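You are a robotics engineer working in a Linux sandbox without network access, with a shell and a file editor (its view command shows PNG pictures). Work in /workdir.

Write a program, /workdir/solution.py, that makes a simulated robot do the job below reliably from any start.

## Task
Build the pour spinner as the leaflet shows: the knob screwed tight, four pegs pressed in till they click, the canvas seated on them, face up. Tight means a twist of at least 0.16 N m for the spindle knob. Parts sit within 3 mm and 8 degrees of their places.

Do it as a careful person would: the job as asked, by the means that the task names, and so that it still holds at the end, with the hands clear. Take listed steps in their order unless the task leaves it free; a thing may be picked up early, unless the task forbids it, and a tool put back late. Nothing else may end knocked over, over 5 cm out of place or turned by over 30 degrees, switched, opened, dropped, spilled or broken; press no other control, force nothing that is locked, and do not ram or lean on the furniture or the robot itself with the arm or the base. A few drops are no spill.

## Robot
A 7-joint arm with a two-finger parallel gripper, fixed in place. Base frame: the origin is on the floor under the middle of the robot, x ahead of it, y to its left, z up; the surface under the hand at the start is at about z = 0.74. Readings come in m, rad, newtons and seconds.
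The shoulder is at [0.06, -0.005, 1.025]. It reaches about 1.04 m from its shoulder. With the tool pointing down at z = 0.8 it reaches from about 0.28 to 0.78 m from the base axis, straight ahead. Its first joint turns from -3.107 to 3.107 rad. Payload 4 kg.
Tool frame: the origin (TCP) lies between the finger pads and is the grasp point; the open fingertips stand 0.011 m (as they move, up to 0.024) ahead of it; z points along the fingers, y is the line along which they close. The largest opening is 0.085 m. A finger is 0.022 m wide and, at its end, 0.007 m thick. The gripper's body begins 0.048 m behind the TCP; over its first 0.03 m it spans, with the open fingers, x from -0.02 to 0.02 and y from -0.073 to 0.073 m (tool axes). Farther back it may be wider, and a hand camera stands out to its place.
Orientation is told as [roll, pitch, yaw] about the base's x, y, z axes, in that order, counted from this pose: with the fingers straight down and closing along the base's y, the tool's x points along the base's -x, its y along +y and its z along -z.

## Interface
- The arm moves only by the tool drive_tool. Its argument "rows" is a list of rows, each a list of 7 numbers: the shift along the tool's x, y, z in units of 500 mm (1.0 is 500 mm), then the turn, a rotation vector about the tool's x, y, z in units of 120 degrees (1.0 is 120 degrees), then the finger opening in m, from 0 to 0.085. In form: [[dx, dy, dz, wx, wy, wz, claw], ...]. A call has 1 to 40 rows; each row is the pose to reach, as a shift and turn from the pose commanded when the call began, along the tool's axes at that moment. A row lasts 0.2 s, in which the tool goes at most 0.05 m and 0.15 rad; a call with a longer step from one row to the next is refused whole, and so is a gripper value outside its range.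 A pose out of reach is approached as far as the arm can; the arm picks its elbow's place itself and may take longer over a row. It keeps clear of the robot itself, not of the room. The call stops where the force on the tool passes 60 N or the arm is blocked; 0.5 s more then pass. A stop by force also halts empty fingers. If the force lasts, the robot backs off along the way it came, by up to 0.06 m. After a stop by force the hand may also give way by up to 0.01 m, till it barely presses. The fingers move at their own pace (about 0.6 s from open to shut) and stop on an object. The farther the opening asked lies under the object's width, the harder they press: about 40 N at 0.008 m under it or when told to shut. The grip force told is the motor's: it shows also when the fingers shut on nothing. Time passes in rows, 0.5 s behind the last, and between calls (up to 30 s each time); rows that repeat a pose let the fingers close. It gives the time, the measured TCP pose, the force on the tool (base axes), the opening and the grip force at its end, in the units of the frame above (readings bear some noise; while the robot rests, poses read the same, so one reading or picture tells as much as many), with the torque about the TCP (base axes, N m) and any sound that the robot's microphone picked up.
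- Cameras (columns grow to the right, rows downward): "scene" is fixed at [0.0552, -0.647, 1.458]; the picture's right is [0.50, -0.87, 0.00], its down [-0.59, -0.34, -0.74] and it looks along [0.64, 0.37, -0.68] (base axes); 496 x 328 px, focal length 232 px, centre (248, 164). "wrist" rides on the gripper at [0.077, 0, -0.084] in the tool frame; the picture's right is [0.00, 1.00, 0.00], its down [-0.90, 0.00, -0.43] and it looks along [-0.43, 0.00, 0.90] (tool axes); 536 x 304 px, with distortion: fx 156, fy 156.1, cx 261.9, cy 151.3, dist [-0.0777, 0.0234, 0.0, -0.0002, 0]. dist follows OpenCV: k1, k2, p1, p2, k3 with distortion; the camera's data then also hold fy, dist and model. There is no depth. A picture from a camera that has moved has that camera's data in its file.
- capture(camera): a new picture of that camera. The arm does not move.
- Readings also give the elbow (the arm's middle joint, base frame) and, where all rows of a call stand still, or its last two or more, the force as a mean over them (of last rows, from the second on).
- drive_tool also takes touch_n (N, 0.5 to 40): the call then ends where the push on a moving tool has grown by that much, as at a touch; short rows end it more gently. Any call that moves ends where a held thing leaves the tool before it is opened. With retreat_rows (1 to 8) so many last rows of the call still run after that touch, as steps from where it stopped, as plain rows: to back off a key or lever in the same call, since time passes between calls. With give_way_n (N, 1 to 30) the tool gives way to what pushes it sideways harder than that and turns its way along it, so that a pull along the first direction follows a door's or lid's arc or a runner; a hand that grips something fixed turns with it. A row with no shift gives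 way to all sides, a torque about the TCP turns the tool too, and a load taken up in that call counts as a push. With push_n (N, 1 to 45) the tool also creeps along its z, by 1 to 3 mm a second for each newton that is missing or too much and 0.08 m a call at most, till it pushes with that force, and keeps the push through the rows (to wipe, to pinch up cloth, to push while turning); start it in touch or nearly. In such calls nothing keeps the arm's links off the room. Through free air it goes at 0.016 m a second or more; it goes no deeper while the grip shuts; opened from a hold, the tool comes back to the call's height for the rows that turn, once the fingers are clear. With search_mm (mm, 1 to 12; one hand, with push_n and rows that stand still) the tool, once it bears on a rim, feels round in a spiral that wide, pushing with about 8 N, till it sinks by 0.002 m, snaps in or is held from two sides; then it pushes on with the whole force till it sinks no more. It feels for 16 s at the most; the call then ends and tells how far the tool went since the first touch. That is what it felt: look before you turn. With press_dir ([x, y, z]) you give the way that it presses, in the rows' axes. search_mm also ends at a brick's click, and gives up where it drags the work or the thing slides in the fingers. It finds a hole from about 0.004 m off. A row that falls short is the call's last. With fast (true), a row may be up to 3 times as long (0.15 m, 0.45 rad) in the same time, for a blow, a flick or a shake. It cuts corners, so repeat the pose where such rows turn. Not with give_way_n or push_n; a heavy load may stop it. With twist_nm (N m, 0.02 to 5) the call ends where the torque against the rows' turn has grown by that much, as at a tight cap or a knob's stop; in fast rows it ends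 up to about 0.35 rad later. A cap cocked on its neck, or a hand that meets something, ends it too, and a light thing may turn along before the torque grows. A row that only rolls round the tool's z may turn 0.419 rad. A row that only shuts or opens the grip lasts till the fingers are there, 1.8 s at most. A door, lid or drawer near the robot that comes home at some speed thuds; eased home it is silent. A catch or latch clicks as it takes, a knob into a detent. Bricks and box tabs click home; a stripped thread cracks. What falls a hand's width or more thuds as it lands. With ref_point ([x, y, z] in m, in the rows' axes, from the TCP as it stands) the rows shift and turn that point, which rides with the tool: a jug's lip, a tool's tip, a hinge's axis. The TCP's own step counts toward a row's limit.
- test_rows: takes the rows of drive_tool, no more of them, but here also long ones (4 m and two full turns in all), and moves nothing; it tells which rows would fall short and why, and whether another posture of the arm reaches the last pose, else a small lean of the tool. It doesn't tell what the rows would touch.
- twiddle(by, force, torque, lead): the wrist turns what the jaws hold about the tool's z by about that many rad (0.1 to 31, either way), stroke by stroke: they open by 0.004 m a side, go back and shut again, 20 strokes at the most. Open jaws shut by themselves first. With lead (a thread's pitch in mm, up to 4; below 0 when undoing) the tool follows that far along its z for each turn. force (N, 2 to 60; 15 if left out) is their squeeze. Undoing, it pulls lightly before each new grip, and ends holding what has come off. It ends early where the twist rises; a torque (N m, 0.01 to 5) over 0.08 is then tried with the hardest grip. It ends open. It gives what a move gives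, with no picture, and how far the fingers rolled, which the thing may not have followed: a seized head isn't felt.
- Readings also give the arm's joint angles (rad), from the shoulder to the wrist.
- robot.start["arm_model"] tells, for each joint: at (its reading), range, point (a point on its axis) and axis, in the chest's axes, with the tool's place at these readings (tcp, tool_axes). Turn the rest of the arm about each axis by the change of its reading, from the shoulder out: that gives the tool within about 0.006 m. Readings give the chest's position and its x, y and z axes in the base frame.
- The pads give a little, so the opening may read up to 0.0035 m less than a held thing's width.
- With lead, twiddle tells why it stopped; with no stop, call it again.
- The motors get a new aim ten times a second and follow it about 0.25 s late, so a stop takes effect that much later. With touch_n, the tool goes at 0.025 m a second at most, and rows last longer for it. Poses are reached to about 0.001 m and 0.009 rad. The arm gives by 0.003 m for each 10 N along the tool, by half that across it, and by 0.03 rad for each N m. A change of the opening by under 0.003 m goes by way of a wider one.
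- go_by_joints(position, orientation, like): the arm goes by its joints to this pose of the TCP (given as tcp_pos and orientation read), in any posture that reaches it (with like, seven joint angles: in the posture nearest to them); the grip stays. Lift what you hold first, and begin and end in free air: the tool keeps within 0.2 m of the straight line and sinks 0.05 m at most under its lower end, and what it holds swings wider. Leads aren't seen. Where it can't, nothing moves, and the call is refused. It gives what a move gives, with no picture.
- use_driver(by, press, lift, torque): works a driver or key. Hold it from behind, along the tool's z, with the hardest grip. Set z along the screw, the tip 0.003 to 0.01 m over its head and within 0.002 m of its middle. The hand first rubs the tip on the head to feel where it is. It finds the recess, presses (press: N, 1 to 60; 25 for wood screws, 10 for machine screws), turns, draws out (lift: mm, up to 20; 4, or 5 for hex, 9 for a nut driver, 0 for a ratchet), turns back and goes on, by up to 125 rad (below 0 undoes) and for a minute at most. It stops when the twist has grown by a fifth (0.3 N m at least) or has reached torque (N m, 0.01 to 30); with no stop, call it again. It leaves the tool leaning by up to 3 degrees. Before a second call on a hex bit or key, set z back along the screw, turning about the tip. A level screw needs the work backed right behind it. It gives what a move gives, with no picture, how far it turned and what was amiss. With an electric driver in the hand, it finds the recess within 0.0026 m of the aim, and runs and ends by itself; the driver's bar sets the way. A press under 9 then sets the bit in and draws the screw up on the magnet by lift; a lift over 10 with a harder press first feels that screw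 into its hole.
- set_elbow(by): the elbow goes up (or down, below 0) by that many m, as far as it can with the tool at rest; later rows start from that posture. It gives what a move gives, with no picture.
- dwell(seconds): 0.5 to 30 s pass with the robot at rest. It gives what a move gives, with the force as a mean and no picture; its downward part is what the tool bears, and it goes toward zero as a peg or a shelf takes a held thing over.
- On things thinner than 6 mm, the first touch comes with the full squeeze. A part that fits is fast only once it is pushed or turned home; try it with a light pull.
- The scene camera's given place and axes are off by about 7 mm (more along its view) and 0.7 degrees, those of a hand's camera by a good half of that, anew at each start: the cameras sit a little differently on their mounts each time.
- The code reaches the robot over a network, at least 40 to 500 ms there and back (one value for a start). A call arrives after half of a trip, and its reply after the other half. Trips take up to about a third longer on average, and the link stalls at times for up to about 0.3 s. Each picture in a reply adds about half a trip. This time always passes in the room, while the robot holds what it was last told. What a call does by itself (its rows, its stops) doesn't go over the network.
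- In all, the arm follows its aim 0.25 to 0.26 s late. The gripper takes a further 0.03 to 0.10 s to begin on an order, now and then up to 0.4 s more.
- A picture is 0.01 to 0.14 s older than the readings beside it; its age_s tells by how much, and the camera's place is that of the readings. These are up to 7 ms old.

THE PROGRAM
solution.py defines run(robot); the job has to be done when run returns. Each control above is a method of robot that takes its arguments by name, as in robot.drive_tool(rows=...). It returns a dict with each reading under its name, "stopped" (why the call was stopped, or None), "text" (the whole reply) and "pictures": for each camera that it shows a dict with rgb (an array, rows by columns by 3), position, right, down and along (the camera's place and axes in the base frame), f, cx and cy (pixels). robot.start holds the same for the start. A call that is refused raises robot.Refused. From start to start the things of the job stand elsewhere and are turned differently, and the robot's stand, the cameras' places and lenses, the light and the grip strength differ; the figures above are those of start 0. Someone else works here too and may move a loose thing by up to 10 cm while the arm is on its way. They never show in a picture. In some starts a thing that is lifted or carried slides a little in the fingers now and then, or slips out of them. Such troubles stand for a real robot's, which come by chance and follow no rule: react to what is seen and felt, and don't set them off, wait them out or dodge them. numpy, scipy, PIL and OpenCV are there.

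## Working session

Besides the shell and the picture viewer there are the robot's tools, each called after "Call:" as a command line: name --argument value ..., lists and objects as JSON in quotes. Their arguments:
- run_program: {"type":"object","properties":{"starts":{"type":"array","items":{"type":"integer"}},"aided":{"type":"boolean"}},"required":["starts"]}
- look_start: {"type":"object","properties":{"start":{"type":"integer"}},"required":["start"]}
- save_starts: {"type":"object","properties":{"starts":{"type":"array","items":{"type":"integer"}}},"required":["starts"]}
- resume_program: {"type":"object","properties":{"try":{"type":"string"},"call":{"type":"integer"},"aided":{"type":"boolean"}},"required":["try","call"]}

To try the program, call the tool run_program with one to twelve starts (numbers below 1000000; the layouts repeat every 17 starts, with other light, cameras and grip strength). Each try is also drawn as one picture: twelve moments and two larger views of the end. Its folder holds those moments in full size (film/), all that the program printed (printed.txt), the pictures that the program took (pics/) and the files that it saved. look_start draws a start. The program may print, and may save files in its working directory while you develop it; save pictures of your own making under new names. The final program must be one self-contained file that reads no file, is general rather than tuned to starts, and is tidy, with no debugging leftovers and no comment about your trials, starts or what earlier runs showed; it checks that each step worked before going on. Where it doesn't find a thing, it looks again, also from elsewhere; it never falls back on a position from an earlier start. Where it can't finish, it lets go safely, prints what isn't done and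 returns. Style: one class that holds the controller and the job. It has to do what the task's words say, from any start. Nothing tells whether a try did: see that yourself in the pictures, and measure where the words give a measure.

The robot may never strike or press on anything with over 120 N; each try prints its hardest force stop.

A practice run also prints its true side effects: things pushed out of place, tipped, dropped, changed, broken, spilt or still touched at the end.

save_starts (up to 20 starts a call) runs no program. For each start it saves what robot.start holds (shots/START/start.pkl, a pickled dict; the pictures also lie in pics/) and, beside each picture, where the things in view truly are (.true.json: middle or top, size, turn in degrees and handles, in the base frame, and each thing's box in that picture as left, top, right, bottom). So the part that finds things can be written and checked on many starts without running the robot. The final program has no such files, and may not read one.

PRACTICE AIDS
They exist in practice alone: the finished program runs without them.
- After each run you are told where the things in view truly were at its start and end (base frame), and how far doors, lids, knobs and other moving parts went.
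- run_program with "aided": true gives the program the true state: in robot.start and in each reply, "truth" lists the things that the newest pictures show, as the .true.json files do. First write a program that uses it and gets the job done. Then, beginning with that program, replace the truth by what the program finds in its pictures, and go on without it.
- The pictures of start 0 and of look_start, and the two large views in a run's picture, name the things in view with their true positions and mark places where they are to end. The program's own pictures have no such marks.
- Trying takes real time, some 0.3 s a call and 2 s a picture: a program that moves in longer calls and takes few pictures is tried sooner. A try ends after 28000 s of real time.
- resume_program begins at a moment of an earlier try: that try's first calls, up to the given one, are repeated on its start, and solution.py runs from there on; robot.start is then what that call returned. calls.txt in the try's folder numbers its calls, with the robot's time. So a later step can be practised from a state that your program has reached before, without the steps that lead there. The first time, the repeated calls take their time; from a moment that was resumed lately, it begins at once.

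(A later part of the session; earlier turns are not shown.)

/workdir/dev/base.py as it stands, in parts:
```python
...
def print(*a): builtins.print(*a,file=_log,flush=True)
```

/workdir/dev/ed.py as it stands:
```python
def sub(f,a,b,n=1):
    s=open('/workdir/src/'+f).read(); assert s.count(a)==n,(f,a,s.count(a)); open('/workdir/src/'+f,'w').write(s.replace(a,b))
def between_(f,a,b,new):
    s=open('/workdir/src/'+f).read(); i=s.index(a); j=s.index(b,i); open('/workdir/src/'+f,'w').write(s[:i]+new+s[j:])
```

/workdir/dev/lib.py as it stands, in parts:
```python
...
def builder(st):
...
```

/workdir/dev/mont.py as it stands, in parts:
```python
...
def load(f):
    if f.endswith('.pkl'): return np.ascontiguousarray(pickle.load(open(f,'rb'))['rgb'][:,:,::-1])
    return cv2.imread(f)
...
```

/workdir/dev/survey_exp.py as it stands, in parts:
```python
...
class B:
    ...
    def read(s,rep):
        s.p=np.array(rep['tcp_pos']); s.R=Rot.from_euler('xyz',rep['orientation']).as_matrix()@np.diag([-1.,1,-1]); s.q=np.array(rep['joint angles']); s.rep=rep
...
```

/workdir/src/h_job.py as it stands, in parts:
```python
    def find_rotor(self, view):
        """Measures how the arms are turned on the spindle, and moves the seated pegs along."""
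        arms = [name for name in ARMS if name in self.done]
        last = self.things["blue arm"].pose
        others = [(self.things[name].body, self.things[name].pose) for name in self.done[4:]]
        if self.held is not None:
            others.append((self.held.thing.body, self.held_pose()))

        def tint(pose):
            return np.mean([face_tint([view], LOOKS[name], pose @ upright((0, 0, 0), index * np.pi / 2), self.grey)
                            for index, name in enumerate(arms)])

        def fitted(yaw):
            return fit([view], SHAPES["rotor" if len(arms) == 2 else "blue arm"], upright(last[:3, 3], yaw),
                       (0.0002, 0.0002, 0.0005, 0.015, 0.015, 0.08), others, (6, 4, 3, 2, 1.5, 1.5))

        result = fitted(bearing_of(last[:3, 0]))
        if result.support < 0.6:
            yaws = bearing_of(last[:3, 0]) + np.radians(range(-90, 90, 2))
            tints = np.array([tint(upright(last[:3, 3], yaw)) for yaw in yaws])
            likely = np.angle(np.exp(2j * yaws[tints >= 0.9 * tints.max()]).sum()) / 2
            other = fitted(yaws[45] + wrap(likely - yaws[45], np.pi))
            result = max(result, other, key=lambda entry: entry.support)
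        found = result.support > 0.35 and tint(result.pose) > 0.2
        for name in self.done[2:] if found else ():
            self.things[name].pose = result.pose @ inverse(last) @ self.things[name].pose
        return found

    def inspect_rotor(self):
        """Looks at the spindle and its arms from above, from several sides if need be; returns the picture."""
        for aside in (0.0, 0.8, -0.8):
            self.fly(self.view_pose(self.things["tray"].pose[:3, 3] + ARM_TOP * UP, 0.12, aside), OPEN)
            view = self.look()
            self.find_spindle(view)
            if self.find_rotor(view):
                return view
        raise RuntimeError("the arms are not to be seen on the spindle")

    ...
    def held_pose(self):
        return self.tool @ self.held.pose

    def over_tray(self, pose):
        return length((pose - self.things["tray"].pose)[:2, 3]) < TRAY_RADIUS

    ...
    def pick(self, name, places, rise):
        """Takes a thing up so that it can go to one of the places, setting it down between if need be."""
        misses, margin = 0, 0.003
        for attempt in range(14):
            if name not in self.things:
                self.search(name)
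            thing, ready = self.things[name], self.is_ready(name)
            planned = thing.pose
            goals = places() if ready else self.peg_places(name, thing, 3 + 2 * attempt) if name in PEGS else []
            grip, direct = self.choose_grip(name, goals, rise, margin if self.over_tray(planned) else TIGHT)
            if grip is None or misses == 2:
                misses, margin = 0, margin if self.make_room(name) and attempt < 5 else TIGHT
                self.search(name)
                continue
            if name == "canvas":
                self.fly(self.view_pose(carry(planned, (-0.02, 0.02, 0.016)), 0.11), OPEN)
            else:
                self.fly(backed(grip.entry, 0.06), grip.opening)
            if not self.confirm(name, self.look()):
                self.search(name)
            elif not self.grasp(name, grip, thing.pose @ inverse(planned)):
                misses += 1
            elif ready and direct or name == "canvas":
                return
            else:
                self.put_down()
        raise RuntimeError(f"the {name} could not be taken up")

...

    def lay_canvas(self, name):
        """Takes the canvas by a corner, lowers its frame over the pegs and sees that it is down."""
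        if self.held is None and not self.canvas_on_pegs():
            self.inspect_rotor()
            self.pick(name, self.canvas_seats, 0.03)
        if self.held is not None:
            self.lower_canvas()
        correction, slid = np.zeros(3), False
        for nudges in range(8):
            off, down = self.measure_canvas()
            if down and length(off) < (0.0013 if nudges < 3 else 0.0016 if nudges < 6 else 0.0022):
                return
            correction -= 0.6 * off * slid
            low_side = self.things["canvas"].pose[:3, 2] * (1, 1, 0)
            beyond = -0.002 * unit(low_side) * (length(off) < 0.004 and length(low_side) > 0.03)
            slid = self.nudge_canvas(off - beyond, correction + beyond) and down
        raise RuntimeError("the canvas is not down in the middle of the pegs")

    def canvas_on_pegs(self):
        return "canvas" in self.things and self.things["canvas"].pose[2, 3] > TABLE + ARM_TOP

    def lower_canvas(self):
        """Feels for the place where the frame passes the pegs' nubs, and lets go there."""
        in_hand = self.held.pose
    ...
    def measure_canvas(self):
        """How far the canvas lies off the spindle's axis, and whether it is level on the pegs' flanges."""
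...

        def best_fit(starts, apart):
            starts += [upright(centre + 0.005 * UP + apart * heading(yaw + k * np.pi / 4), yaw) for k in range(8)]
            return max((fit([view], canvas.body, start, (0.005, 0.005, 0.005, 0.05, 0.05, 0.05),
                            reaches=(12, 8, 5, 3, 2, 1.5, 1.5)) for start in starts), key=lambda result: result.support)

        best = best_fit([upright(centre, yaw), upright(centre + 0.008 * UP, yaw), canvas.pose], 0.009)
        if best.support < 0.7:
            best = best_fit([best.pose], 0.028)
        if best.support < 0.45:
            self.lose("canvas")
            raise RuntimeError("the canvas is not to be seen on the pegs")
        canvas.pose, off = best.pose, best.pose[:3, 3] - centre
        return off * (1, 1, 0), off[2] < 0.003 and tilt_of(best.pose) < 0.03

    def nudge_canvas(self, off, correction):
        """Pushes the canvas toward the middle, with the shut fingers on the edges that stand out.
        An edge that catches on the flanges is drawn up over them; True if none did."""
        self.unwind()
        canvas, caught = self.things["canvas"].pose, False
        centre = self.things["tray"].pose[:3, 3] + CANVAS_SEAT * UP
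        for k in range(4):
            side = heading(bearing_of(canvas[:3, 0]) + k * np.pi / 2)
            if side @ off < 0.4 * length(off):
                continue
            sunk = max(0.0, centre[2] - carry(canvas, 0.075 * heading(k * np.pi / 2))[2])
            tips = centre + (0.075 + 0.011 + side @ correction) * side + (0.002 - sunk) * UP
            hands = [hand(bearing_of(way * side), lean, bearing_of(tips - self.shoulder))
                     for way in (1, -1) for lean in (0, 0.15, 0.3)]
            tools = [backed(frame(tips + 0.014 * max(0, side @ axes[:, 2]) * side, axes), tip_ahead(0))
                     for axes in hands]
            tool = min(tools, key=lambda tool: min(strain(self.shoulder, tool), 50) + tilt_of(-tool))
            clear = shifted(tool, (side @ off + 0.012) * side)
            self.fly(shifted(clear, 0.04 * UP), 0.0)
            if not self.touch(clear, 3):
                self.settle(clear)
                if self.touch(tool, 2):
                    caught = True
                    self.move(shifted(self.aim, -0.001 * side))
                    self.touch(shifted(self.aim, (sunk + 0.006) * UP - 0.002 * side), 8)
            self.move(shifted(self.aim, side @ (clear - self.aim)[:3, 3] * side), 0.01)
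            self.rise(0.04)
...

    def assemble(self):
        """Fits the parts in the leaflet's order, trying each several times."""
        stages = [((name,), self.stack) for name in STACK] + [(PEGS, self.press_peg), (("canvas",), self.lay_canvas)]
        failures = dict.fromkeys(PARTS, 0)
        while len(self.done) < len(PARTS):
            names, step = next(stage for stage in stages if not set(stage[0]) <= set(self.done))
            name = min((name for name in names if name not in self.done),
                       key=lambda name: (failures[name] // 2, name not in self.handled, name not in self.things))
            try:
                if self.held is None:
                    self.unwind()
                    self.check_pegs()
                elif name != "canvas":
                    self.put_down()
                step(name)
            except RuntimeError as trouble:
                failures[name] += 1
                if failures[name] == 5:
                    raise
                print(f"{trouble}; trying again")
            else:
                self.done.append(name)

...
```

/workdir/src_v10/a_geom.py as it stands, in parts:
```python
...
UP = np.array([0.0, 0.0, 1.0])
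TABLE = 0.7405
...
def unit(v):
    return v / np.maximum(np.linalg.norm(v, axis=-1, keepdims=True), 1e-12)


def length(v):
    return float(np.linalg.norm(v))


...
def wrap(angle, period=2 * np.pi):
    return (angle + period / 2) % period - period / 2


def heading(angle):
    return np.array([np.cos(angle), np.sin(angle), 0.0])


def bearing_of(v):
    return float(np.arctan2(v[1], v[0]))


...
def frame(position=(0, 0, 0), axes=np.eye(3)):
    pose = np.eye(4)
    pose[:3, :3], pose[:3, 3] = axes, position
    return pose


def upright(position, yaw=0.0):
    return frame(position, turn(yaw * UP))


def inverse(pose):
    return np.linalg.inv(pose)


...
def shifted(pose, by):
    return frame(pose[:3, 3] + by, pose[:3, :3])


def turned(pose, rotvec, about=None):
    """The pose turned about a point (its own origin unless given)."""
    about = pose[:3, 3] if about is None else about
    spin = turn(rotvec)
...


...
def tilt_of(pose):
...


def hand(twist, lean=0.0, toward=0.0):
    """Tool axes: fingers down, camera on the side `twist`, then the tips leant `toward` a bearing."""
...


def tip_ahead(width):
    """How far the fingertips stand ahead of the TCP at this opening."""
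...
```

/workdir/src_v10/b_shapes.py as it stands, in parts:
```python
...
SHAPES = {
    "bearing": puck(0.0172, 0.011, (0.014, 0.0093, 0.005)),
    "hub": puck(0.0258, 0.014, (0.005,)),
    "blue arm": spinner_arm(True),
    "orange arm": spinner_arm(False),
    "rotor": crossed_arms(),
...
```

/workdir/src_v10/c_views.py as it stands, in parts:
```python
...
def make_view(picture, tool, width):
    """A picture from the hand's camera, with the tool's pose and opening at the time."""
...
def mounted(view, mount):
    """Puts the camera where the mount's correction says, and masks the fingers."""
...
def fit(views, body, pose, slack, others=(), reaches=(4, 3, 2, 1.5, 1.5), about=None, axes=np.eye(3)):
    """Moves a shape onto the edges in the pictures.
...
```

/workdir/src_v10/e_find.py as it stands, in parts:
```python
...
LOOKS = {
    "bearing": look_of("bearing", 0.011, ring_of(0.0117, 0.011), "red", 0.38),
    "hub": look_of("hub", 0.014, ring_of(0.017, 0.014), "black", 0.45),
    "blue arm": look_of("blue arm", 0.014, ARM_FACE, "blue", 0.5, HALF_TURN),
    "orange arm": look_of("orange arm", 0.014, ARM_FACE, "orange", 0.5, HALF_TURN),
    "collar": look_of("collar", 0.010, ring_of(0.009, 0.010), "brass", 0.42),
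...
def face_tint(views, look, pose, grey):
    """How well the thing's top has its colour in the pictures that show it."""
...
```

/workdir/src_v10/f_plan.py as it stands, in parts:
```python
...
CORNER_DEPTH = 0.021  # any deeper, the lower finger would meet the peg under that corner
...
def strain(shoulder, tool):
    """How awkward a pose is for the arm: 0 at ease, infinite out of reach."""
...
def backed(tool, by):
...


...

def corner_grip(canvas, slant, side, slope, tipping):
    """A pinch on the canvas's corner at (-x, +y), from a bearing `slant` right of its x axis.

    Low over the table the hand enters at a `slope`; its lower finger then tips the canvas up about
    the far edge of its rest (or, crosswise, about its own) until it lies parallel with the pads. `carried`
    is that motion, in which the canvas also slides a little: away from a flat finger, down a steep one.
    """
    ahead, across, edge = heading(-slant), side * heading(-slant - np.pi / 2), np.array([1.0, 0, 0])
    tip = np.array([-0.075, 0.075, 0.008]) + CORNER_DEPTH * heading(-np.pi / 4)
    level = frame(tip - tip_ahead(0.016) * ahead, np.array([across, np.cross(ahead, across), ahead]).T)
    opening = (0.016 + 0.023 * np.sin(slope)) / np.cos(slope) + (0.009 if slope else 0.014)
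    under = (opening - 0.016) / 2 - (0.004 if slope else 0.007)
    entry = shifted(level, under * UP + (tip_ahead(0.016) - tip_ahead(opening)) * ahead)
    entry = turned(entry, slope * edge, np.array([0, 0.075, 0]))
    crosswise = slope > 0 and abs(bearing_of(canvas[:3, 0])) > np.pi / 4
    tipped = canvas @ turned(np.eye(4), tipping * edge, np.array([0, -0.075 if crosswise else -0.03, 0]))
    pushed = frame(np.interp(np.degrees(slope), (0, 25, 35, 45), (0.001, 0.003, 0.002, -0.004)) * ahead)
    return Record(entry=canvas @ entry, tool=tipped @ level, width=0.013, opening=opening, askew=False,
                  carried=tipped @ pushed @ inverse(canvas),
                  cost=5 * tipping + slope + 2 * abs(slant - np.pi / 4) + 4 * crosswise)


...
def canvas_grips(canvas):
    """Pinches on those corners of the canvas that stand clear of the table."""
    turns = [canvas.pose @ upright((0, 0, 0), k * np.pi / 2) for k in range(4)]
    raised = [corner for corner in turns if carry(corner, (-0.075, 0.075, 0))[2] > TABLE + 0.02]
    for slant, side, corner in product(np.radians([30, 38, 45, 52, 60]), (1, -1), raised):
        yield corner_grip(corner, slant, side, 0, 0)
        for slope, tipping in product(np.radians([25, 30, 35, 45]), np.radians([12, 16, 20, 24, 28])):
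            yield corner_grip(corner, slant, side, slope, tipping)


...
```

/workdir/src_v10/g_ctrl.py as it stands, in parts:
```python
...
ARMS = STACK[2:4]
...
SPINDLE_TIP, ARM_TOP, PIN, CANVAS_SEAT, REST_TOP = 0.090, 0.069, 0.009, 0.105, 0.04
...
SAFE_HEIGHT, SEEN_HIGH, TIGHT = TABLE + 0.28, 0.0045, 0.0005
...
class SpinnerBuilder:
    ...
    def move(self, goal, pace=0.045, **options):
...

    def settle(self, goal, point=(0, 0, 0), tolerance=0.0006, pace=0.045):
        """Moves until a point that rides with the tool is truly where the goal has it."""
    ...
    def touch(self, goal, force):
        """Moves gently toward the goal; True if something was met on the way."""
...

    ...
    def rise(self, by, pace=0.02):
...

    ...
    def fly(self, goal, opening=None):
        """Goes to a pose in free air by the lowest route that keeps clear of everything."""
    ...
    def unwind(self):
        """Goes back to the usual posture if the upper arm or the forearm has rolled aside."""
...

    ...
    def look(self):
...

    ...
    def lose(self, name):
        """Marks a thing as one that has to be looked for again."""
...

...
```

```bash
cd /workdir; head -75 runs/043_start235/log.txt | cut -c1-190; grep seated runs/043_start235/log.txt | cut -c1-130
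```

```text
== lay_canvas canvas #0
    #1 drive 2  [0.5952, -0.3065, 0.9613] F [-0.6, 0.6, -0.1] [0.0, 0.0, -0.01] w 0.0853 t 904.9  
  look v1 #2 
  spindle sup 0.29/885 [ 0.6208 -0.321 ] tray true [0.621, -0.32, 0.785] err [-0.2 -1.   0. ] tilt 0.0/0 
  seated False off [ 3.  -4.9  3.2] canvas true [0.624, -0.326, 0.856] err [-0.  -0.5  0.2] tilt 4.9/5 yawerr -0.3 
== nudge_canvas  #2
    #3 drive 5  [0.6907, -0.3983, 0.9093] F [0.0, -1.1, 0.5] [0.0, 0.01, -0.01] w 0.0003 t 907.1  
    #4 drive 20 {'touch_n': 3} [0.6885, -0.3978, 0.8693] F [-0.3, -0.2, -0.5] [0.0, 0.0, 0.06] w 0.0003 t 911.7  
    #5 drive 1 {'touch_n': 3} [0.6875, -0.3982, 0.8688] F [0.9, 0.7, 0.5] [0.01, 0.06, 0.02] w 0.0003 t 912.6  
  touch False 
    #6 drive 1  [0.6876, -0.3977, 0.8681] F [-0.3, 0.4, -0.6] [-0.02, 0.01, 0.05] w 0.0003 t 913.4  
    #7 drive 1  [0.6875, -0.3981, 0.8691] F [-0.6, 0.2, 0.8] [-0.03, 0.03, 0.01] w 0.0003 t 914.3  
    #8 drive 9 {'touch_n': 2} [0.6781, -0.3864, 0.8714] F [0.1, 0.2, 0.8] [0.01, 0.02, 0.01] w 0.0003 t 917.0 stopped in row 9: the force on the tool changed by as much as was aske 
  touch True 
    #9 drive 1  [0.6771, -0.3864, 0.8703] F [0.9, -0.1, 0.4] [-0.01, -0.01, 0.0] w 0.0003 t 917.9  
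    #10 drive 5 {'touch_n': 8} [0.6771, -0.3837, 0.8787] F [-0.1, 0.5, -0.2] [-0.01, 0.0, -0.01] w 0.0003 t 919.5  
  touch False 
    #11 drive 2  [0.6888, -0.3973, 0.8776] F [-0.4, -0.2, -0.4] [0.0, 0.02, 0.02] w 0.0003 t 920.6  
    #12 drive 3  [0.6876, -0.3983, 0.9182] F [-0.2, -0.1, 0.4] [-0.02, -0.03, -0.01] w 0.0003 t 922.0  
    #13 drive 5  [0.5939, -0.3037, 0.9657] F [-0.3, 0.1, 0.2] [-0.01, 0.01, 0.01] w 0.0854 t 924.0  
  look v2 #14 
  spindle sup 0.29/883 [ 0.6208 -0.321 ] tray true [0.621, -0.32, 0.785] err [-0.2 -1.   0. ] tilt 0.0/0 
  seated False off [-4.3 -4.3  3.1] canvas true [0.616, -0.325, 0.856] err [ 0.2 -1.   0.1] tilt 5.3/6 yawerr -0.3 
== nudge_canvas  #14
    #15 drive 12  [0.5514, -0.3971, 0.9082] F [0.5, -0.5, 1.3] [0.02, -0.01, 0.0] w 0.0 t 927.5  
    #16 drive 20 {'touch_n': 3} [0.5474, -0.3951, 0.8675] F [1.0, 0.0, 0.5] [-0.01, -0.03, -0.02] w 0.0 t 932.2  
  touch False 
    #17 drive 1  [0.5484, -0.3961, 0.8685] F [-0.3, 0.8, -0.5] [0.0, -0.01, 0.01] w 0.0 t 933.0  
    #18 drive 1  [0.5473, -0.396, 0.8692] F [-0.2, 0.4, -0.2] [0.01, -0.02, -0.04] w 0.0 t 933.9  
    #19 drive 1  [0.547, -0.3951, 0.8677] F [1.1, 0.7, 0.9] [0.0, -0.01, 0.0] w 0.0 t 934.7  
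    #20 drive 1  [0.5486, -0.3948, 0.869] F [-0.4, 0.1, 0.1] [-0.01, -0.02, -0.04] w 0.0 t 935.6  
    #21 drive 9 {'touch_n': 2} [0.5585, -0.3855, 0.867] F [0.3, -0.2, -0.2] [0.01, 0.01, -0.02] w 0.0 t 938.1 stopped in row 9: the force on the tool changed by as much as was aske 
  touch True 
    #22 drive 1  [0.5583, -0.3858, 0.867] F [-0.4, -0.1, -0.2] [0.04, 0.04, -0.02] w 0.0 t 939.0  
    #23 drive 5 {'touch_n': 8} [0.5603, -0.3838, 0.8777] F [0.0, -0.2, 0.4] [-0.01, 0.02, 0.01] w 0.0 t 940.7  
  touch False 
    #24 drive 2  [0.5487, -0.3953, 0.8782] F [0.9, -0.2, -0.3] [0.01, -0.02, 0.03] w 0.0 t 941.7  
    #25 drive 3  [0.5487, -0.396, 0.9177] F [0.2, -0.3, -0.4] [-0.04, 0.02, -0.01] w 0.0 t 943.0  
    #26 drive 11  [0.5952, -0.3069, 0.9606] F [1.0, -0.7, 0.7] [0.0, -0.01, -0.01] w 0.085 t 946.0  
  look v3 #27 
  spindle sup 0.28/885 [ 0.6208 -0.321 ] tray true [0.621, -0.32, 0.785] err [-0.2 -1.   0. ] tilt 0.0/0 
  seated False off [ 0.1 -4.3  3.3] canvas true [0.621, -0.326, 0.856] err [0.1 0.  0.2] tilt 5.0/5 yawerr 0.5 
== nudge_canvas  #27
    #28 drive 12  [0.548, -0.3884, 0.9114] F [-0.3, -0.3, 0.8] [-0.01, 0.01, -0.01] w 0.0001 t 949.5  
    #29 drive 20 {'touch_n': 3} [0.5468, -0.3908, 0.8714] F [0.0, -0.7, 0.7] [0.01, 0.02, 0.0] w 0.0001 t 954.2  
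  touch False 
    #30 drive 1  [0.5469, -0.3909, 0.8717] F [0.1, 0.2, 0.4] [-0.01, -0.01, 0.0] w 0.0001 t 955.1  
    #31 drive 1  [0.5481, -0.3904, 0.8717] F [-1.2, -0.6, -0.4] [-0.01, 0.01, 0.04] w 0.0001 t 956.0  
    #32 drive 8 {'touch_n': 2} [0.5589, -0.3795, 0.8718] F [-0.1, -0.3, 0.4] [0.0, 0.01, 0.05] w 0.0001 t 958.2  
  touch False 
    #33 drive 2  [0.547, -0.3899, 0.8714] F [0.2, 1.3, -0.1] [0.01, 0.01, -0.01] w 0.0001 t 959.3  
    #34 drive 3  [0.5474, -0.3919, 0.911] F [0.0, 0.2, 0.0] [0.0, -0.01, 0.02] w 0.0001 t 960.5  
    #35 drive 13  [0.6874, -0.3938, 0.9112] F [-0.1, -0.4, 0.5] [0.01, -0.02, 0.0] w 0.0001 t 963.8  
    #36 drive 20 {'touch_n': 3} [0.6899, -0.3935, 0.8713] F [-0.1, -0.2, 0.3] [-0.01, 0.03, -0.02] w 0.0001 t 968.5  
    #37 drive 1 {'touch_n': 3} [0.6888, -0.3941, 0.8697] F [-0.3, -0.1, 0.5] [0.01, 0.02, -0.02] w 0.0001 t 969.4  
  touch False 
    #38 drive 1  [0.6888, -0.394, 0.8696] F [-0.6, -0.6, -0.1] [0.0, 0.02, 0.01] w 0.0001 t 970.2  
    #39 drive 8 {'touch_n': 2} [0.6775, -0.3831, 0.8697] F [0.7, -1.5, 0.8] [0.01, 0.0, 0.01] w 0.0001 t 972.5  
  touch False 
    #40 drive 2  [0.6885, -0.3945, 0.8709] F [-0.8, -0.1, 0.2] [-0.02, 0.02, 0.01] w 0.0001 t 974.3  
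    #41 drive 3  [0.6884, -0.3929, 0.9103] F [-0.6, 0.1, -0.3] [0.01, -0.01, 0.02] w 0.0001 t 975.6  
    #42 drive 5  [0.5935, -0.305, 0.9583] F [-0.1, 0.2, 0.0] [0.01, -0.01, 0.02] w 0.0851 t 978.1  
  look v4 #43 
  spindle sup 0.30/886 [ 0.6208 -0.321 ] tray true [0.621, -0.32, 0.785] err [-0.2 -1.   0. ] tilt 0.0/0 
  seated False off [-4.2 -4.2  3.1] canvas true [0.616, -0.325, 0.856] err [ 0.3 -0.9  0.1] tilt 5.4/5 yawerr 0.0 
== nudge_canvas  #43
    #44 drive 12  [0.5478, -0.3934, 0.9092] F [0.3, -0.1, 0.0] [0.0, 0.01, 0.01] w 0.0 t 982.4  
    #45 drive 20 {'touch_n': 3} [0.5468, -0.3956, 0.8694] F [-0.3, -0.4, 0.1] [0.03, 0.0, -0.01] w 0.0 t 987.0  
    #46 drive 1 {'touch_n': 3} [0.5478, -0.3951, 0.868] F [0.5, 0.8, -0.2] [0.02, 0.03, -0.01] w 0.0 t 987.9  
  touch False 
    #47 drive 1  [0.5476, -0.3954, 0.8688] F [0.4, 0.9, 0.4] [-0.02, -0.01, -0.02] w 0.0 t 988.7  
    #48 drive 1  [0.5474, -0.3944, 0.8688] F [1.1, 0.2, 0.2] [0.02, -0.01, -0.03] w 0.0 t 989.6  
    #49 drive 9 {'touch_n': 2} [0.5582, -0.3849, 0.8694] F [0.1, -0.2, 0.4] [0.02, -0.04, 0.0] w 0.0 t 992.0 stopped in row 9: the force on the tool changed by as much as was aske 
  touch True 
    #50 drive 1  [0.5576, -0.3845, 0.8692] F [-1.2, -0.3, -0.2] [-0.01, 0.03, 0.0] w 0.0 t 993.1  
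  seated False off [ 3.  -4.9  3.2] canvas true [0.624, -0.326, 0.856] err [-0.  -0.5  0.2] tilt 4.9/5 yawerr -0.3 
  seated False off [-4.3 -4.3  3.1] canvas true [0.616, -0.325, 0.856] err [ 0.2 -1.   0.1] tilt 5.3/6 yawerr -0.3 
  seated False off [ 0.1 -4.3  3.3] canvas true [0.621, -0.326, 0.856] err [0.1 0.  0.2] tilt 5.0/5 yawerr 0.5 
  seated False off [-4.2 -4.2  3.1] canvas true [0.616, -0.325, 0.856] err [ 0.3 -0.9  0.1] tilt 5.4/5 yawerr 0.0 
  seated False off [ 0.  -4.7  3.3] canvas true [0.621, -0.326, 0.856] err [ 0.  -0.3  0.3] tilt 5.1/5 yawerr 0.2 
  seated False off [-5.6 -3.6  3.1] canvas true [0.615, -0.325, 0.856] err [ 0.  -0.3  0. ] tilt 5.3/5 yawerr 0.3 
  seated False off [ 3.  -4.9  3.1] canvas true [0.624, -0.326, 0.856] err [-0.  -0.6  0.1] tilt 4.9/5 yawerr 0.5 
  seated False off [-3.3 -3.8  3.3] canvas true [0.617, -0.325, 0.856] err [ 0.2 -0.5  0.3] tilt 5.4/5 yawerr -0.4 
  seated False off [ 0.5 -4.2  3.3] canvas true [0.622, -0.325, 0.856] err [-0.6 -0.9  0.2] tilt 5.3/5 yawerr 0.0 
  seated False off [-5.2 -3.5  3.2] canvas true [0.615, -0.324, 0.856] err [ 0.3 -1.1  0.1] tilt 5.4/5 yawerr -0.5 
  seated False off [ 0.7 -4.3  3.3] canvas true [0.622, -0.325, 0.856] err [-0.4 -1.   0.3] tilt 5.0/5 yawerr -0.3 
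  seated False off [-1.1 -4.   3.5] canvas true [0.619, -0.325, 0.856] err [ 0.5 -0.6  0.4] tilt 5.2/5 yawerr -0.4 
  seated False off [-2.1 -3.4  3.1] canvas true [0.618, -0.324, 0.856] err [ 0.4 -1.   0. ] tilt 5.4/5 yawerr -0.2 
  seated False off [ 2.4 -4.   3.3] canvas true [0.623, -0.325, 0.856] err [ 0.3 -0.7  0.2] tilt 5.0/5 yawerr 0.2 
  seated False off [-1.4 -3.4  3.2] canvas true [0.619, -0.324, 0.856] err [ 0.1 -1.   0.2] tilt 5.2/5 yawerr 0.3 
  seated False off [-3.7 -3.2  3. ] canvas true [0.617, -0.324, 0.856] err [-0.2 -0.9 -0.1] tilt 5.5/5 yawerr -0.2 
  seated False off [ 0.1 -3.7  3.2] canvas true [0.621, -0.325, 0.856] err [ 0.  -0.3  0.2] tilt 5.0/5 yawerr -0.4 
  seated False off [-5.4 -3.8  3.3] canvas true [0.615, -0.325, 0.856] err [ 0.  -0.5  0.3] tilt 5.4/5 yawerr -0.2 
  seated False off [ 0.  -3.4  3.4] canvas true [0.621, -0.324, 0.856] err [-0.1 -1.1  0.4] tilt 5.0/5 yawerr -0.2 
  seated False off [-5.7 -2.9  3.3] canvas true [0.615, -0.324, 0.856] err [-0.2 -0.6  0.2] tilt 5.5/5 yawerr -0.3 
  seated False off [ 2.1 -3.8  3.2] canvas true [0.623, -0.325, 0.856] err [ 0.  -0.5  0.2] tilt 5.1/5 yawerr -0.4 
  seated False off [-1.3 -3.5  3.1] canvas true [0.619, -0.325, 0.856] err [ 0.2 -0.1  0.1] tilt 5.2/5 yawerr -0.3 
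  seated False off [-1.7 -3.   3.1] canvas true [0.619, -0.324, 0.856] err [-0.2 -0.6  0. ] tilt 5.2/5 yawerr 0.1 
  seated False off [ 3.2 -4.3  3.4] canvas true [0.625, -0.325, 0.856] err [-0.8 -0.9  0.3] tilt 4.9/5 yawerr 0.5 
  seated False off [-1.6 -3.2  3.2] canvas true [0.619, -0.324, 0.856] err [-0.1 -0.8  0.1] tilt 5.2/5 yawerr -0.4 
  seated False off [-3.8 -2.7  3.4] canvas true [0.617, -0.324, 0.856] err [-0.3 -0.3  0.4] tilt 5.3/5 yawerr 0.4 
  seated False off [ 3.  -3.9  3.7] canvas true [0.625, -0.325, 0.856] err [-1.  -0.6  0.6] tilt 5.0/5 yawerr 0.1 
  seated False off [-1.7 -3.3  3.5] canvas true [0.619, -0.324, 0.856] err [-0.2 -0.9  0.5] tilt 5.2/5 yawerr -0.2 
  seated False off [ 3.4 -3.7  3.3] canvas true [0.624, -0.325, 0.856] err [ 0.3 -0.4  0.3] tilt 4.9/5 yawerr 0.0 
  seated False off [-1.1 -3.8  3.2] canvas true [0.62, -0.325, 0.856] err [-0.6 -0.5  0.2] tilt 5.1/5 yawerr -0.1 
  seated False off [-4.1 -2.8  3.3] canvas true [0.617, -0.324, 0.856] err [-0.6 -0.4  0.3] tilt 5.4/5 yawerr -0.1 
  seated False off [ 0.6 -3.8  3.3] canvas true [0.622, -0.325, 0.856] err [-0.5 -0.4  0.3] tilt 4.9/5 yawerr 0.2 
  seated False off [-5.1 -2.8  3.3] canvas true [0.616, -0.324, 0.856] err [-0.6 -0.4  0.2] tilt 5.5/5 yawerr 0.3 
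  seated False off [ 0.3 -3.4  3.2] canvas true [0.621, -0.325, 0.856] err [ 0.2 -0.   0.2] tilt 4.8/5 yawerr -0.1 
  seated False off [-1.9 -2.5  3.1] canvas true [0.619, -0.324, 0.856] err [-0.4 -0.1  0.1] tilt 5.1/5 yawerr -0.4 
  seated False off [ 3.1 -3.5  2.7] canvas true [0.624, -0.325, 0.856] err [ 0.  -0.1 -0.3] tilt 4.9/5 yawerr 0.1 
  seated False off [-2.4 -2.7  3. ] canvas true [0.619, -0.324, 0.856] err [-0.8 -0.3 -0.1] tilt 5.3/5 yawerr -0.5 
  seated False off [ 3.4 -3.5  3.4] canvas true [0.625, -0.324, 0.856] err [-0.7 -1.2  0.4] tilt 5.0/5 yawerr 0.5 
  seated False off [-4.3 -2.6  3.3] canvas true [0.616, -0.324, 0.856] err [ 0.2 -0.3  0.2] tilt 5.4/5 yawerr -0.5 
  seated False off [ 2.6 -3.4  3.3] canvas true [0.624, -0.325, 0.856] err [-0.4 -0.   0.2] tilt 4.9/5 yawerr 0.1 
```

```bash
cd /workdir; cat > /tmp/e3.py <<'EOF'
exec(open('/workdir/dev/ed.py').read())
between_('h_job.py','    def find_rotor(self, view):','    def inspect_rotor(self):','''    def move_rotor(self, pose):
        """Notes a new pose of the blue arm, and moves all that was fitted after it along."""
        change = pose @ inverse(self.things["blue arm"].pose)
        for name in self.done[2:]:
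            self.things[name].pose = change @ self.things[name].pose

    def find_rotor(self, view):
        """Measures how the arms are turned on the spindle; False if the picture does not show them."""
        arms = [name for name in ARMS if name in self.done]
        last = self.things["blue arm"].pose
        others = [(self.things[name].body, self.things[name].pose) for name in self.done[4:]]
        if self.held is not None:
            others.append((self.held.thing.body, self.held_pose()))

        def tint(pose):
            return np.mean([face_tint([view], LOOKS[name], pose @ upright((0, 0, 0), index * np.pi / 2), self.grey)
                            for index, name in enumerate(arms)])

        def fitted(yaw):
            found = fit([view], SHAPES["rotor" if len(arms) == 2 else "blue arm"], upright(last[:3, 3], yaw),
                        (0.0002, 0.0002, 0.0005, 0.015, 0.015, 0.08), others, (6, 4, 3, 2, 1.5, 1.5))
            found.support *= tint(found.pose) > 0.2
            return found

        result = fitted(bearing_of(last[:3, 0]))
        if result.support < 0.6:
            yaws = bearing_of(last[:3, 0]) + np.radians(range(-90, 90, 2))
            tints = np.array([tint(upright(last[:3, 3], yaw)) for yaw in yaws])
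            likely = np.angle(np.exp(2j * yaws[tints >= 0.9 * tints.max()]).sum()) / 2
            other = fitted(yaws[45] + wrap(likely - yaws[45], np.pi))
            result = max(result, other, key=lambda entry: entry.support)
        if result.support > 0.35:
            self.move_rotor(result.pose)
        return result.support > 0.35

''')
between_('h_job.py','    def lay_canvas(self, name):','    def canvas_on_pegs(self):','''    def lay_canvas(self, name):
        """Takes the canvas by a corner, lowers its frame over the pegs and sees that it is down."""
        if self.held is None:
            if not self.canvas_on_pegs():
                self.inspect_rotor()
            self.pick(name, self.canvas_seats, 0.03)
        if self.over_tray(self.held_pose()):
            self.find_rotor(self.look())
        self.lower_canvas()
        correction, slid = np.zeros(3), False
        off, down = self.measure_canvas()
        for nudges, near_enough in enumerate((0.0013, 0.0013, 0.0013, 0.0016, 0.0016, 0.002, 0.0022, 0.0022)):
            if down and length(off) < near_enough or not down and nudges > 1:
                break
            correction -= 0.6 * off * slid
            low_side = self.things["canvas"].pose[:3, 2] * (1, 1, 0)
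            beyond = -0.003 * unit(low_side) * (length(off) < 0.004 and not down)
            slid = self.nudge_canvas(off - beyond, correction + beyond) and down
            off, down = self.measure_canvas()
        if not down or length(off) > near_enough:
            raise RuntimeError("the canvas is not down in the middle of the pegs")

''')
between_('h_job.py','        def best_fit(starts, apart):','    def assemble(self):','''        def best_fit(starts, apart):
            starts += [upright(centre + 0.005 * UP + apart * heading(yaw + k * np.pi / 4), yaw) for k in range(8)]
            return max((fit([view], canvas.body, start, (0.005, 0.005, 0.005, 0.05, 0.05, 0.05),
                            reaches=(12, 8, 5, 3, 2, 1.5, 1.5)) for start in starts), key=lambda result: result.support)

        best = best_fit([upright(centre, yaw), upright(centre + 0.008 * UP, yaw), canvas.pose], 0.009)
        if best.support < 0.7:
            best = best_fit([best.pose] + [upright(centre, yaw + k * np.pi / 12) for k in (-2, -1, 1, 2, 3)], 0.028)
        if best.support < 0.45:
            self.lose("canvas")
            raise RuntimeError("the canvas is not to be seen on the pegs")
        canvas.pose, off, rotor = best.pose, best.pose[:3, 3] - centre, self.things["blue arm"].pose
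        if length(off[:2]) < 0.012:
            spun = wrap(bearing_of(best.pose[:3, 0]) - bearing_of(rotor[:3, 0]) + np.pi / 4, np.pi / 2)
            self.move_rotor(turned(rotor, spun * UP))
        return off * (1, 1, 0), off[2] < 0.003 and tilt_of(best.pose) < 0.03

    def nudge_canvas(self, off, correction):
        """Pushes the canvas toward the middle by the edges that stand out; False if it caught on something."""
        self.unwind()
        centre = self.things["tray"].pose[:3, 3] + CANVAS_SEAT * UP
        yaw, caught = bearing_of(self.things["canvas"].pose[:3, 0]), False
        for side in (heading(yaw + k * np.pi / 2) for k in range(4)):
            if side @ off < 0.4 * length(off):
                continue
            tips = centre + (0.075 + 0.011 + side @ correction) * side + 0.002 * UP
            hands = [hand(bearing_of(way * side), lean, bearing_of(tips - self.shoulder))
                     for way in (1, -1) for lean in (0, 0.15, 0.3)]
            tools = [backed(frame(tips + 0.014 * max(0, side @ axes[:, 2]) * side, axes), tip_ahead(0))
                     for axes in hands]
            tool = min(tools, key=lambda tool: min(strain(self.shoulder, tool), 50) + tilt_of(-tool))
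            clear = shifted(tool, (side @ off + 0.012) * side)
            self.fly(shifted(clear, 0.04 * UP), 0.0)
            if not self.touch(clear, 3):
                self.settle(clear)
                caught |= self.touch(tool, 2.5)
            self.move(clear, 0.01)
            self.rise(0.04)
        return not caught

''')
sub('f_plan.py','def corner_grip(canvas, slant, side, slope, tipping):','def corner_grip(canvas, slant, side, slope, tipping, depth=CORNER_DEPTH):')
sub('f_plan.py','+ CORNER_DEPTH * heading(-np.pi / 4)','+ depth * heading(-np.pi / 4)')
sub('f_plan.py','''                  cost=5 * tipping + slope + 2 * abs(slant - np.pi / 4) + 4 * crosswise)''','''                  cost=5 * tipping + slope + 2 * abs(slant - np.pi / 4) + 4 * crosswise + 300 * (CORNER_DEPTH - depth))''')
sub('f_plan.py','''        yield corner_grip(corner, slant, side, 0, 0)
        for slope, tipping in product(np.radians([25, 30, 35, 45]), np.radians([12, 16, 20, 24, 28])):
            yield corner_grip(corner, slant, side, slope, tipping)
''','''        for depth in (CORNER_DEPTH, 0.017, 0.014):
            yield corner_grip(corner, slant, side, 0, 0, depth)
        for slope, tipping in product(np.radians([25, 30, 35, 45]), np.radians([12, 16, 20, 24, 28])):
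            grip = corner_grip(corner, slant, side, slope, tipping)
            grip.cost += 4 * (corner[2, 3] > TABLE + 0.08)
            yield grip
''')
sub('f_plan.py','''    """Pinches on those corners of the canvas that stand clear of the table."""''','''    """Pinches on those corners of the canvas that stand clear of the table; high up, level ones come first."""''')
sub('h_job.py','''        misses, margin = 0, 0.003
''','''        misses, margin = 0, TIGHT if name == "canvas" else 0.003
''')
EOF
python /tmp/e3.py; cat > /tmp/t3.py <<'EOF'
exec(open('/workdir/dev/lib.py').read())
rng=np.random.default_rng(0)
for run,v,pic,st in pickle.load(open('/workdir/dev/canvas_hand.pkl','rb')):
    view=mounted(make_view(pic,st['tool'],st['width']),st['mount'])
    T=[t for t in st['truth'] if t['name']=='blue spinner arm']
    b=builder(st); b.tool=st['tool']; b.held=Record(name='canvas',thing=Record(body=SHAPES['canvas']),pose=st['held'][1])
    if not b.over_tray(b.held_pose()) or not T: continue
    out=[]
    p0=b.things['blue arm'].pose
    e=lambda: round(float(np.degrees(wrap(bearing_of(b.things['blue arm'].pose[:3,0])-np.radians(T[0]['yaw']),np.pi))),1)
    e0=e()
    for d in (0,4,-4,10,-25,90):
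        b.move_rotor(turned(p0,np.radians(d)*UP)); ok=b.find_rotor(view); out.append((int(ok),e()))
    print(run,v,'z %.3f'%(b.held_pose()[2,3]-TABLE),e0,out)
EOF
python /tmp/t3.py
```

```text
042_start220 44 z 0.135 -2.6 [(1, -0.8), (1, -0.8), (1, -6.7), (1, -5.5), (1, -0.8), (1, -2.4)]
042_start220 45 z 0.119 -2.6 [(1, -0.6), (1, -0.6), (1, -1.0), (1, 0.4), (1, -8.9), (1, -8.2)]
042_start222 109 z 0.136 0.4 [(1, 1.1), (1, 1.2), (1, 2.3), (1, 2.5), (0, -24.6), (1, 2.6)]
042_start222 110 z 0.119 0.4 [(1, 1.6), (1, 1.6), (1, 1.6), (0, 10.4), (0, -24.6), (0, -89.6)]
042_start224 43 z 0.134 0.1 [(1, 0.7), (1, 0.8), (1, 0.7), (1, 0.8), (1, 0.8), (1, 0.8)]
042_start224 44 z 0.118 0.1 [(1, 0.6), (1, 0.6), (1, 0.6), (1, 0.6), (1, 0.6), (1, 0.6)]
042_start225 55 z 0.135 -0.4 [(1, 0.2), (1, 0.2), (1, 0.2), (1, 0.2), (1, 0.2), (1, 0.2)]
042_start225 56 z 0.119 -0.4 [(1, 0.2), (1, 0.2), (1, 0.2), (1, 0.3), (1, 0.2), (1, 0.2)]
042_start226 46 z 0.136 -1.0 [(1, -0.3), (1, -0.3), (1, -4.7), (1, -5.0), (1, -4.8), (1, -4.7)]
042_start226 47 z 0.118 -1.0 [(1, -0.2), (1, -0.2), (1, -5.8), (1, 5.1), (1, -5.7), (1, -5.9)]
042_start232 50 z 0.137 0.0 [(1, 0.5), (1, 0.6), (1, 0.5), (1, 0.5), (1, 0.5), (1, 0.5)]
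042_start232 51 z 0.118 0.0 [(1, 0.4), (1, 0.4), (1, 0.3), (1, 0.4), (1, 0.3), (1, 0.4)]
042_start233 94 z 0.135 -0.3 [(1, 0.1), (1, 0.1), (1, 0.1), (1, 0.1), (1, 0.0), (1, 0.1)]
042_start233 95 z 0.119 -0.3 [(1, 0.2), (1, 0.2), (1, 0.2), (1, 0.2), (1, 0.2), (1, 0.2)]
042_start233 103 z 0.151 -0.4 [(1, -2.2), (1, -2.1), (1, -2.2), (1, -2.2), (1, -2.2), (1, -2.2)]
042_start233 104 z 0.275 -0.4 [(1, -2.1), (1, -2.1), (1, -2.1), (1, -2.1), (1, -2.1), (1, -2.1)]
042_start233 105 z 0.276 -0.4 [(1, -2.0), (1, -2.0), (1, -2.1), (1, -2.1), (1, -2.1), (1, -2.0)]
042_start233 106 z 0.279 -0.4 [(1, -2.1), (1, -2.1), (1, -2.1), (1, -2.1), (1, -2.2), (1, -2.1)]
042_start235 52 z 0.133 -0.0 [(1, 0.4), (1, 0.4), (1, 0.4), (1, 0.4), (1, 0.4), (1, 0.4)]
042_start235 53 z 0.119 -0.0 [(1, 0.3), (1, 0.3), (1, 0.2), (1, 0.2), (1, 0.3), (1, 0.3)]
042_start237 56 z 0.137 0.4 [(1, 0.2), (1, 0.2), (1, 0.2), (1, 0.3), (1, 0.2), (1, 0.2)]
042_start237 57 z 0.119 0.4 [(1, 0.2), (1, 0.2), (1, 0.2), (1, 0.2), (1, 0.2), (1, 0.2)]
042_start241 45 z 0.135 -0.4 [(1, 0.1), (1, 0.1), (1, 0.1), (1, 0.2), (1, 0.1), (1, 0.1)]
042_start241 46 z 0.119 -0.4 [(1, -0.3), (1, -0.2), (1, -0.3), (1, -0.2), (1, -0.3), (1, -0.3)]
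042_start250 66 z 0.135 -1.6 [(1, -2.0), (1, -2.0), (1, -2.0), (1, -2.1), (1, -2.0), (1, -2.0)]
042_start250 67 z 0.118 -1.6 [(1, -1.8), (1, -1.8), (1, -1.8), (1, -1.8), (1, -1.8), (1, -1.8)]
```

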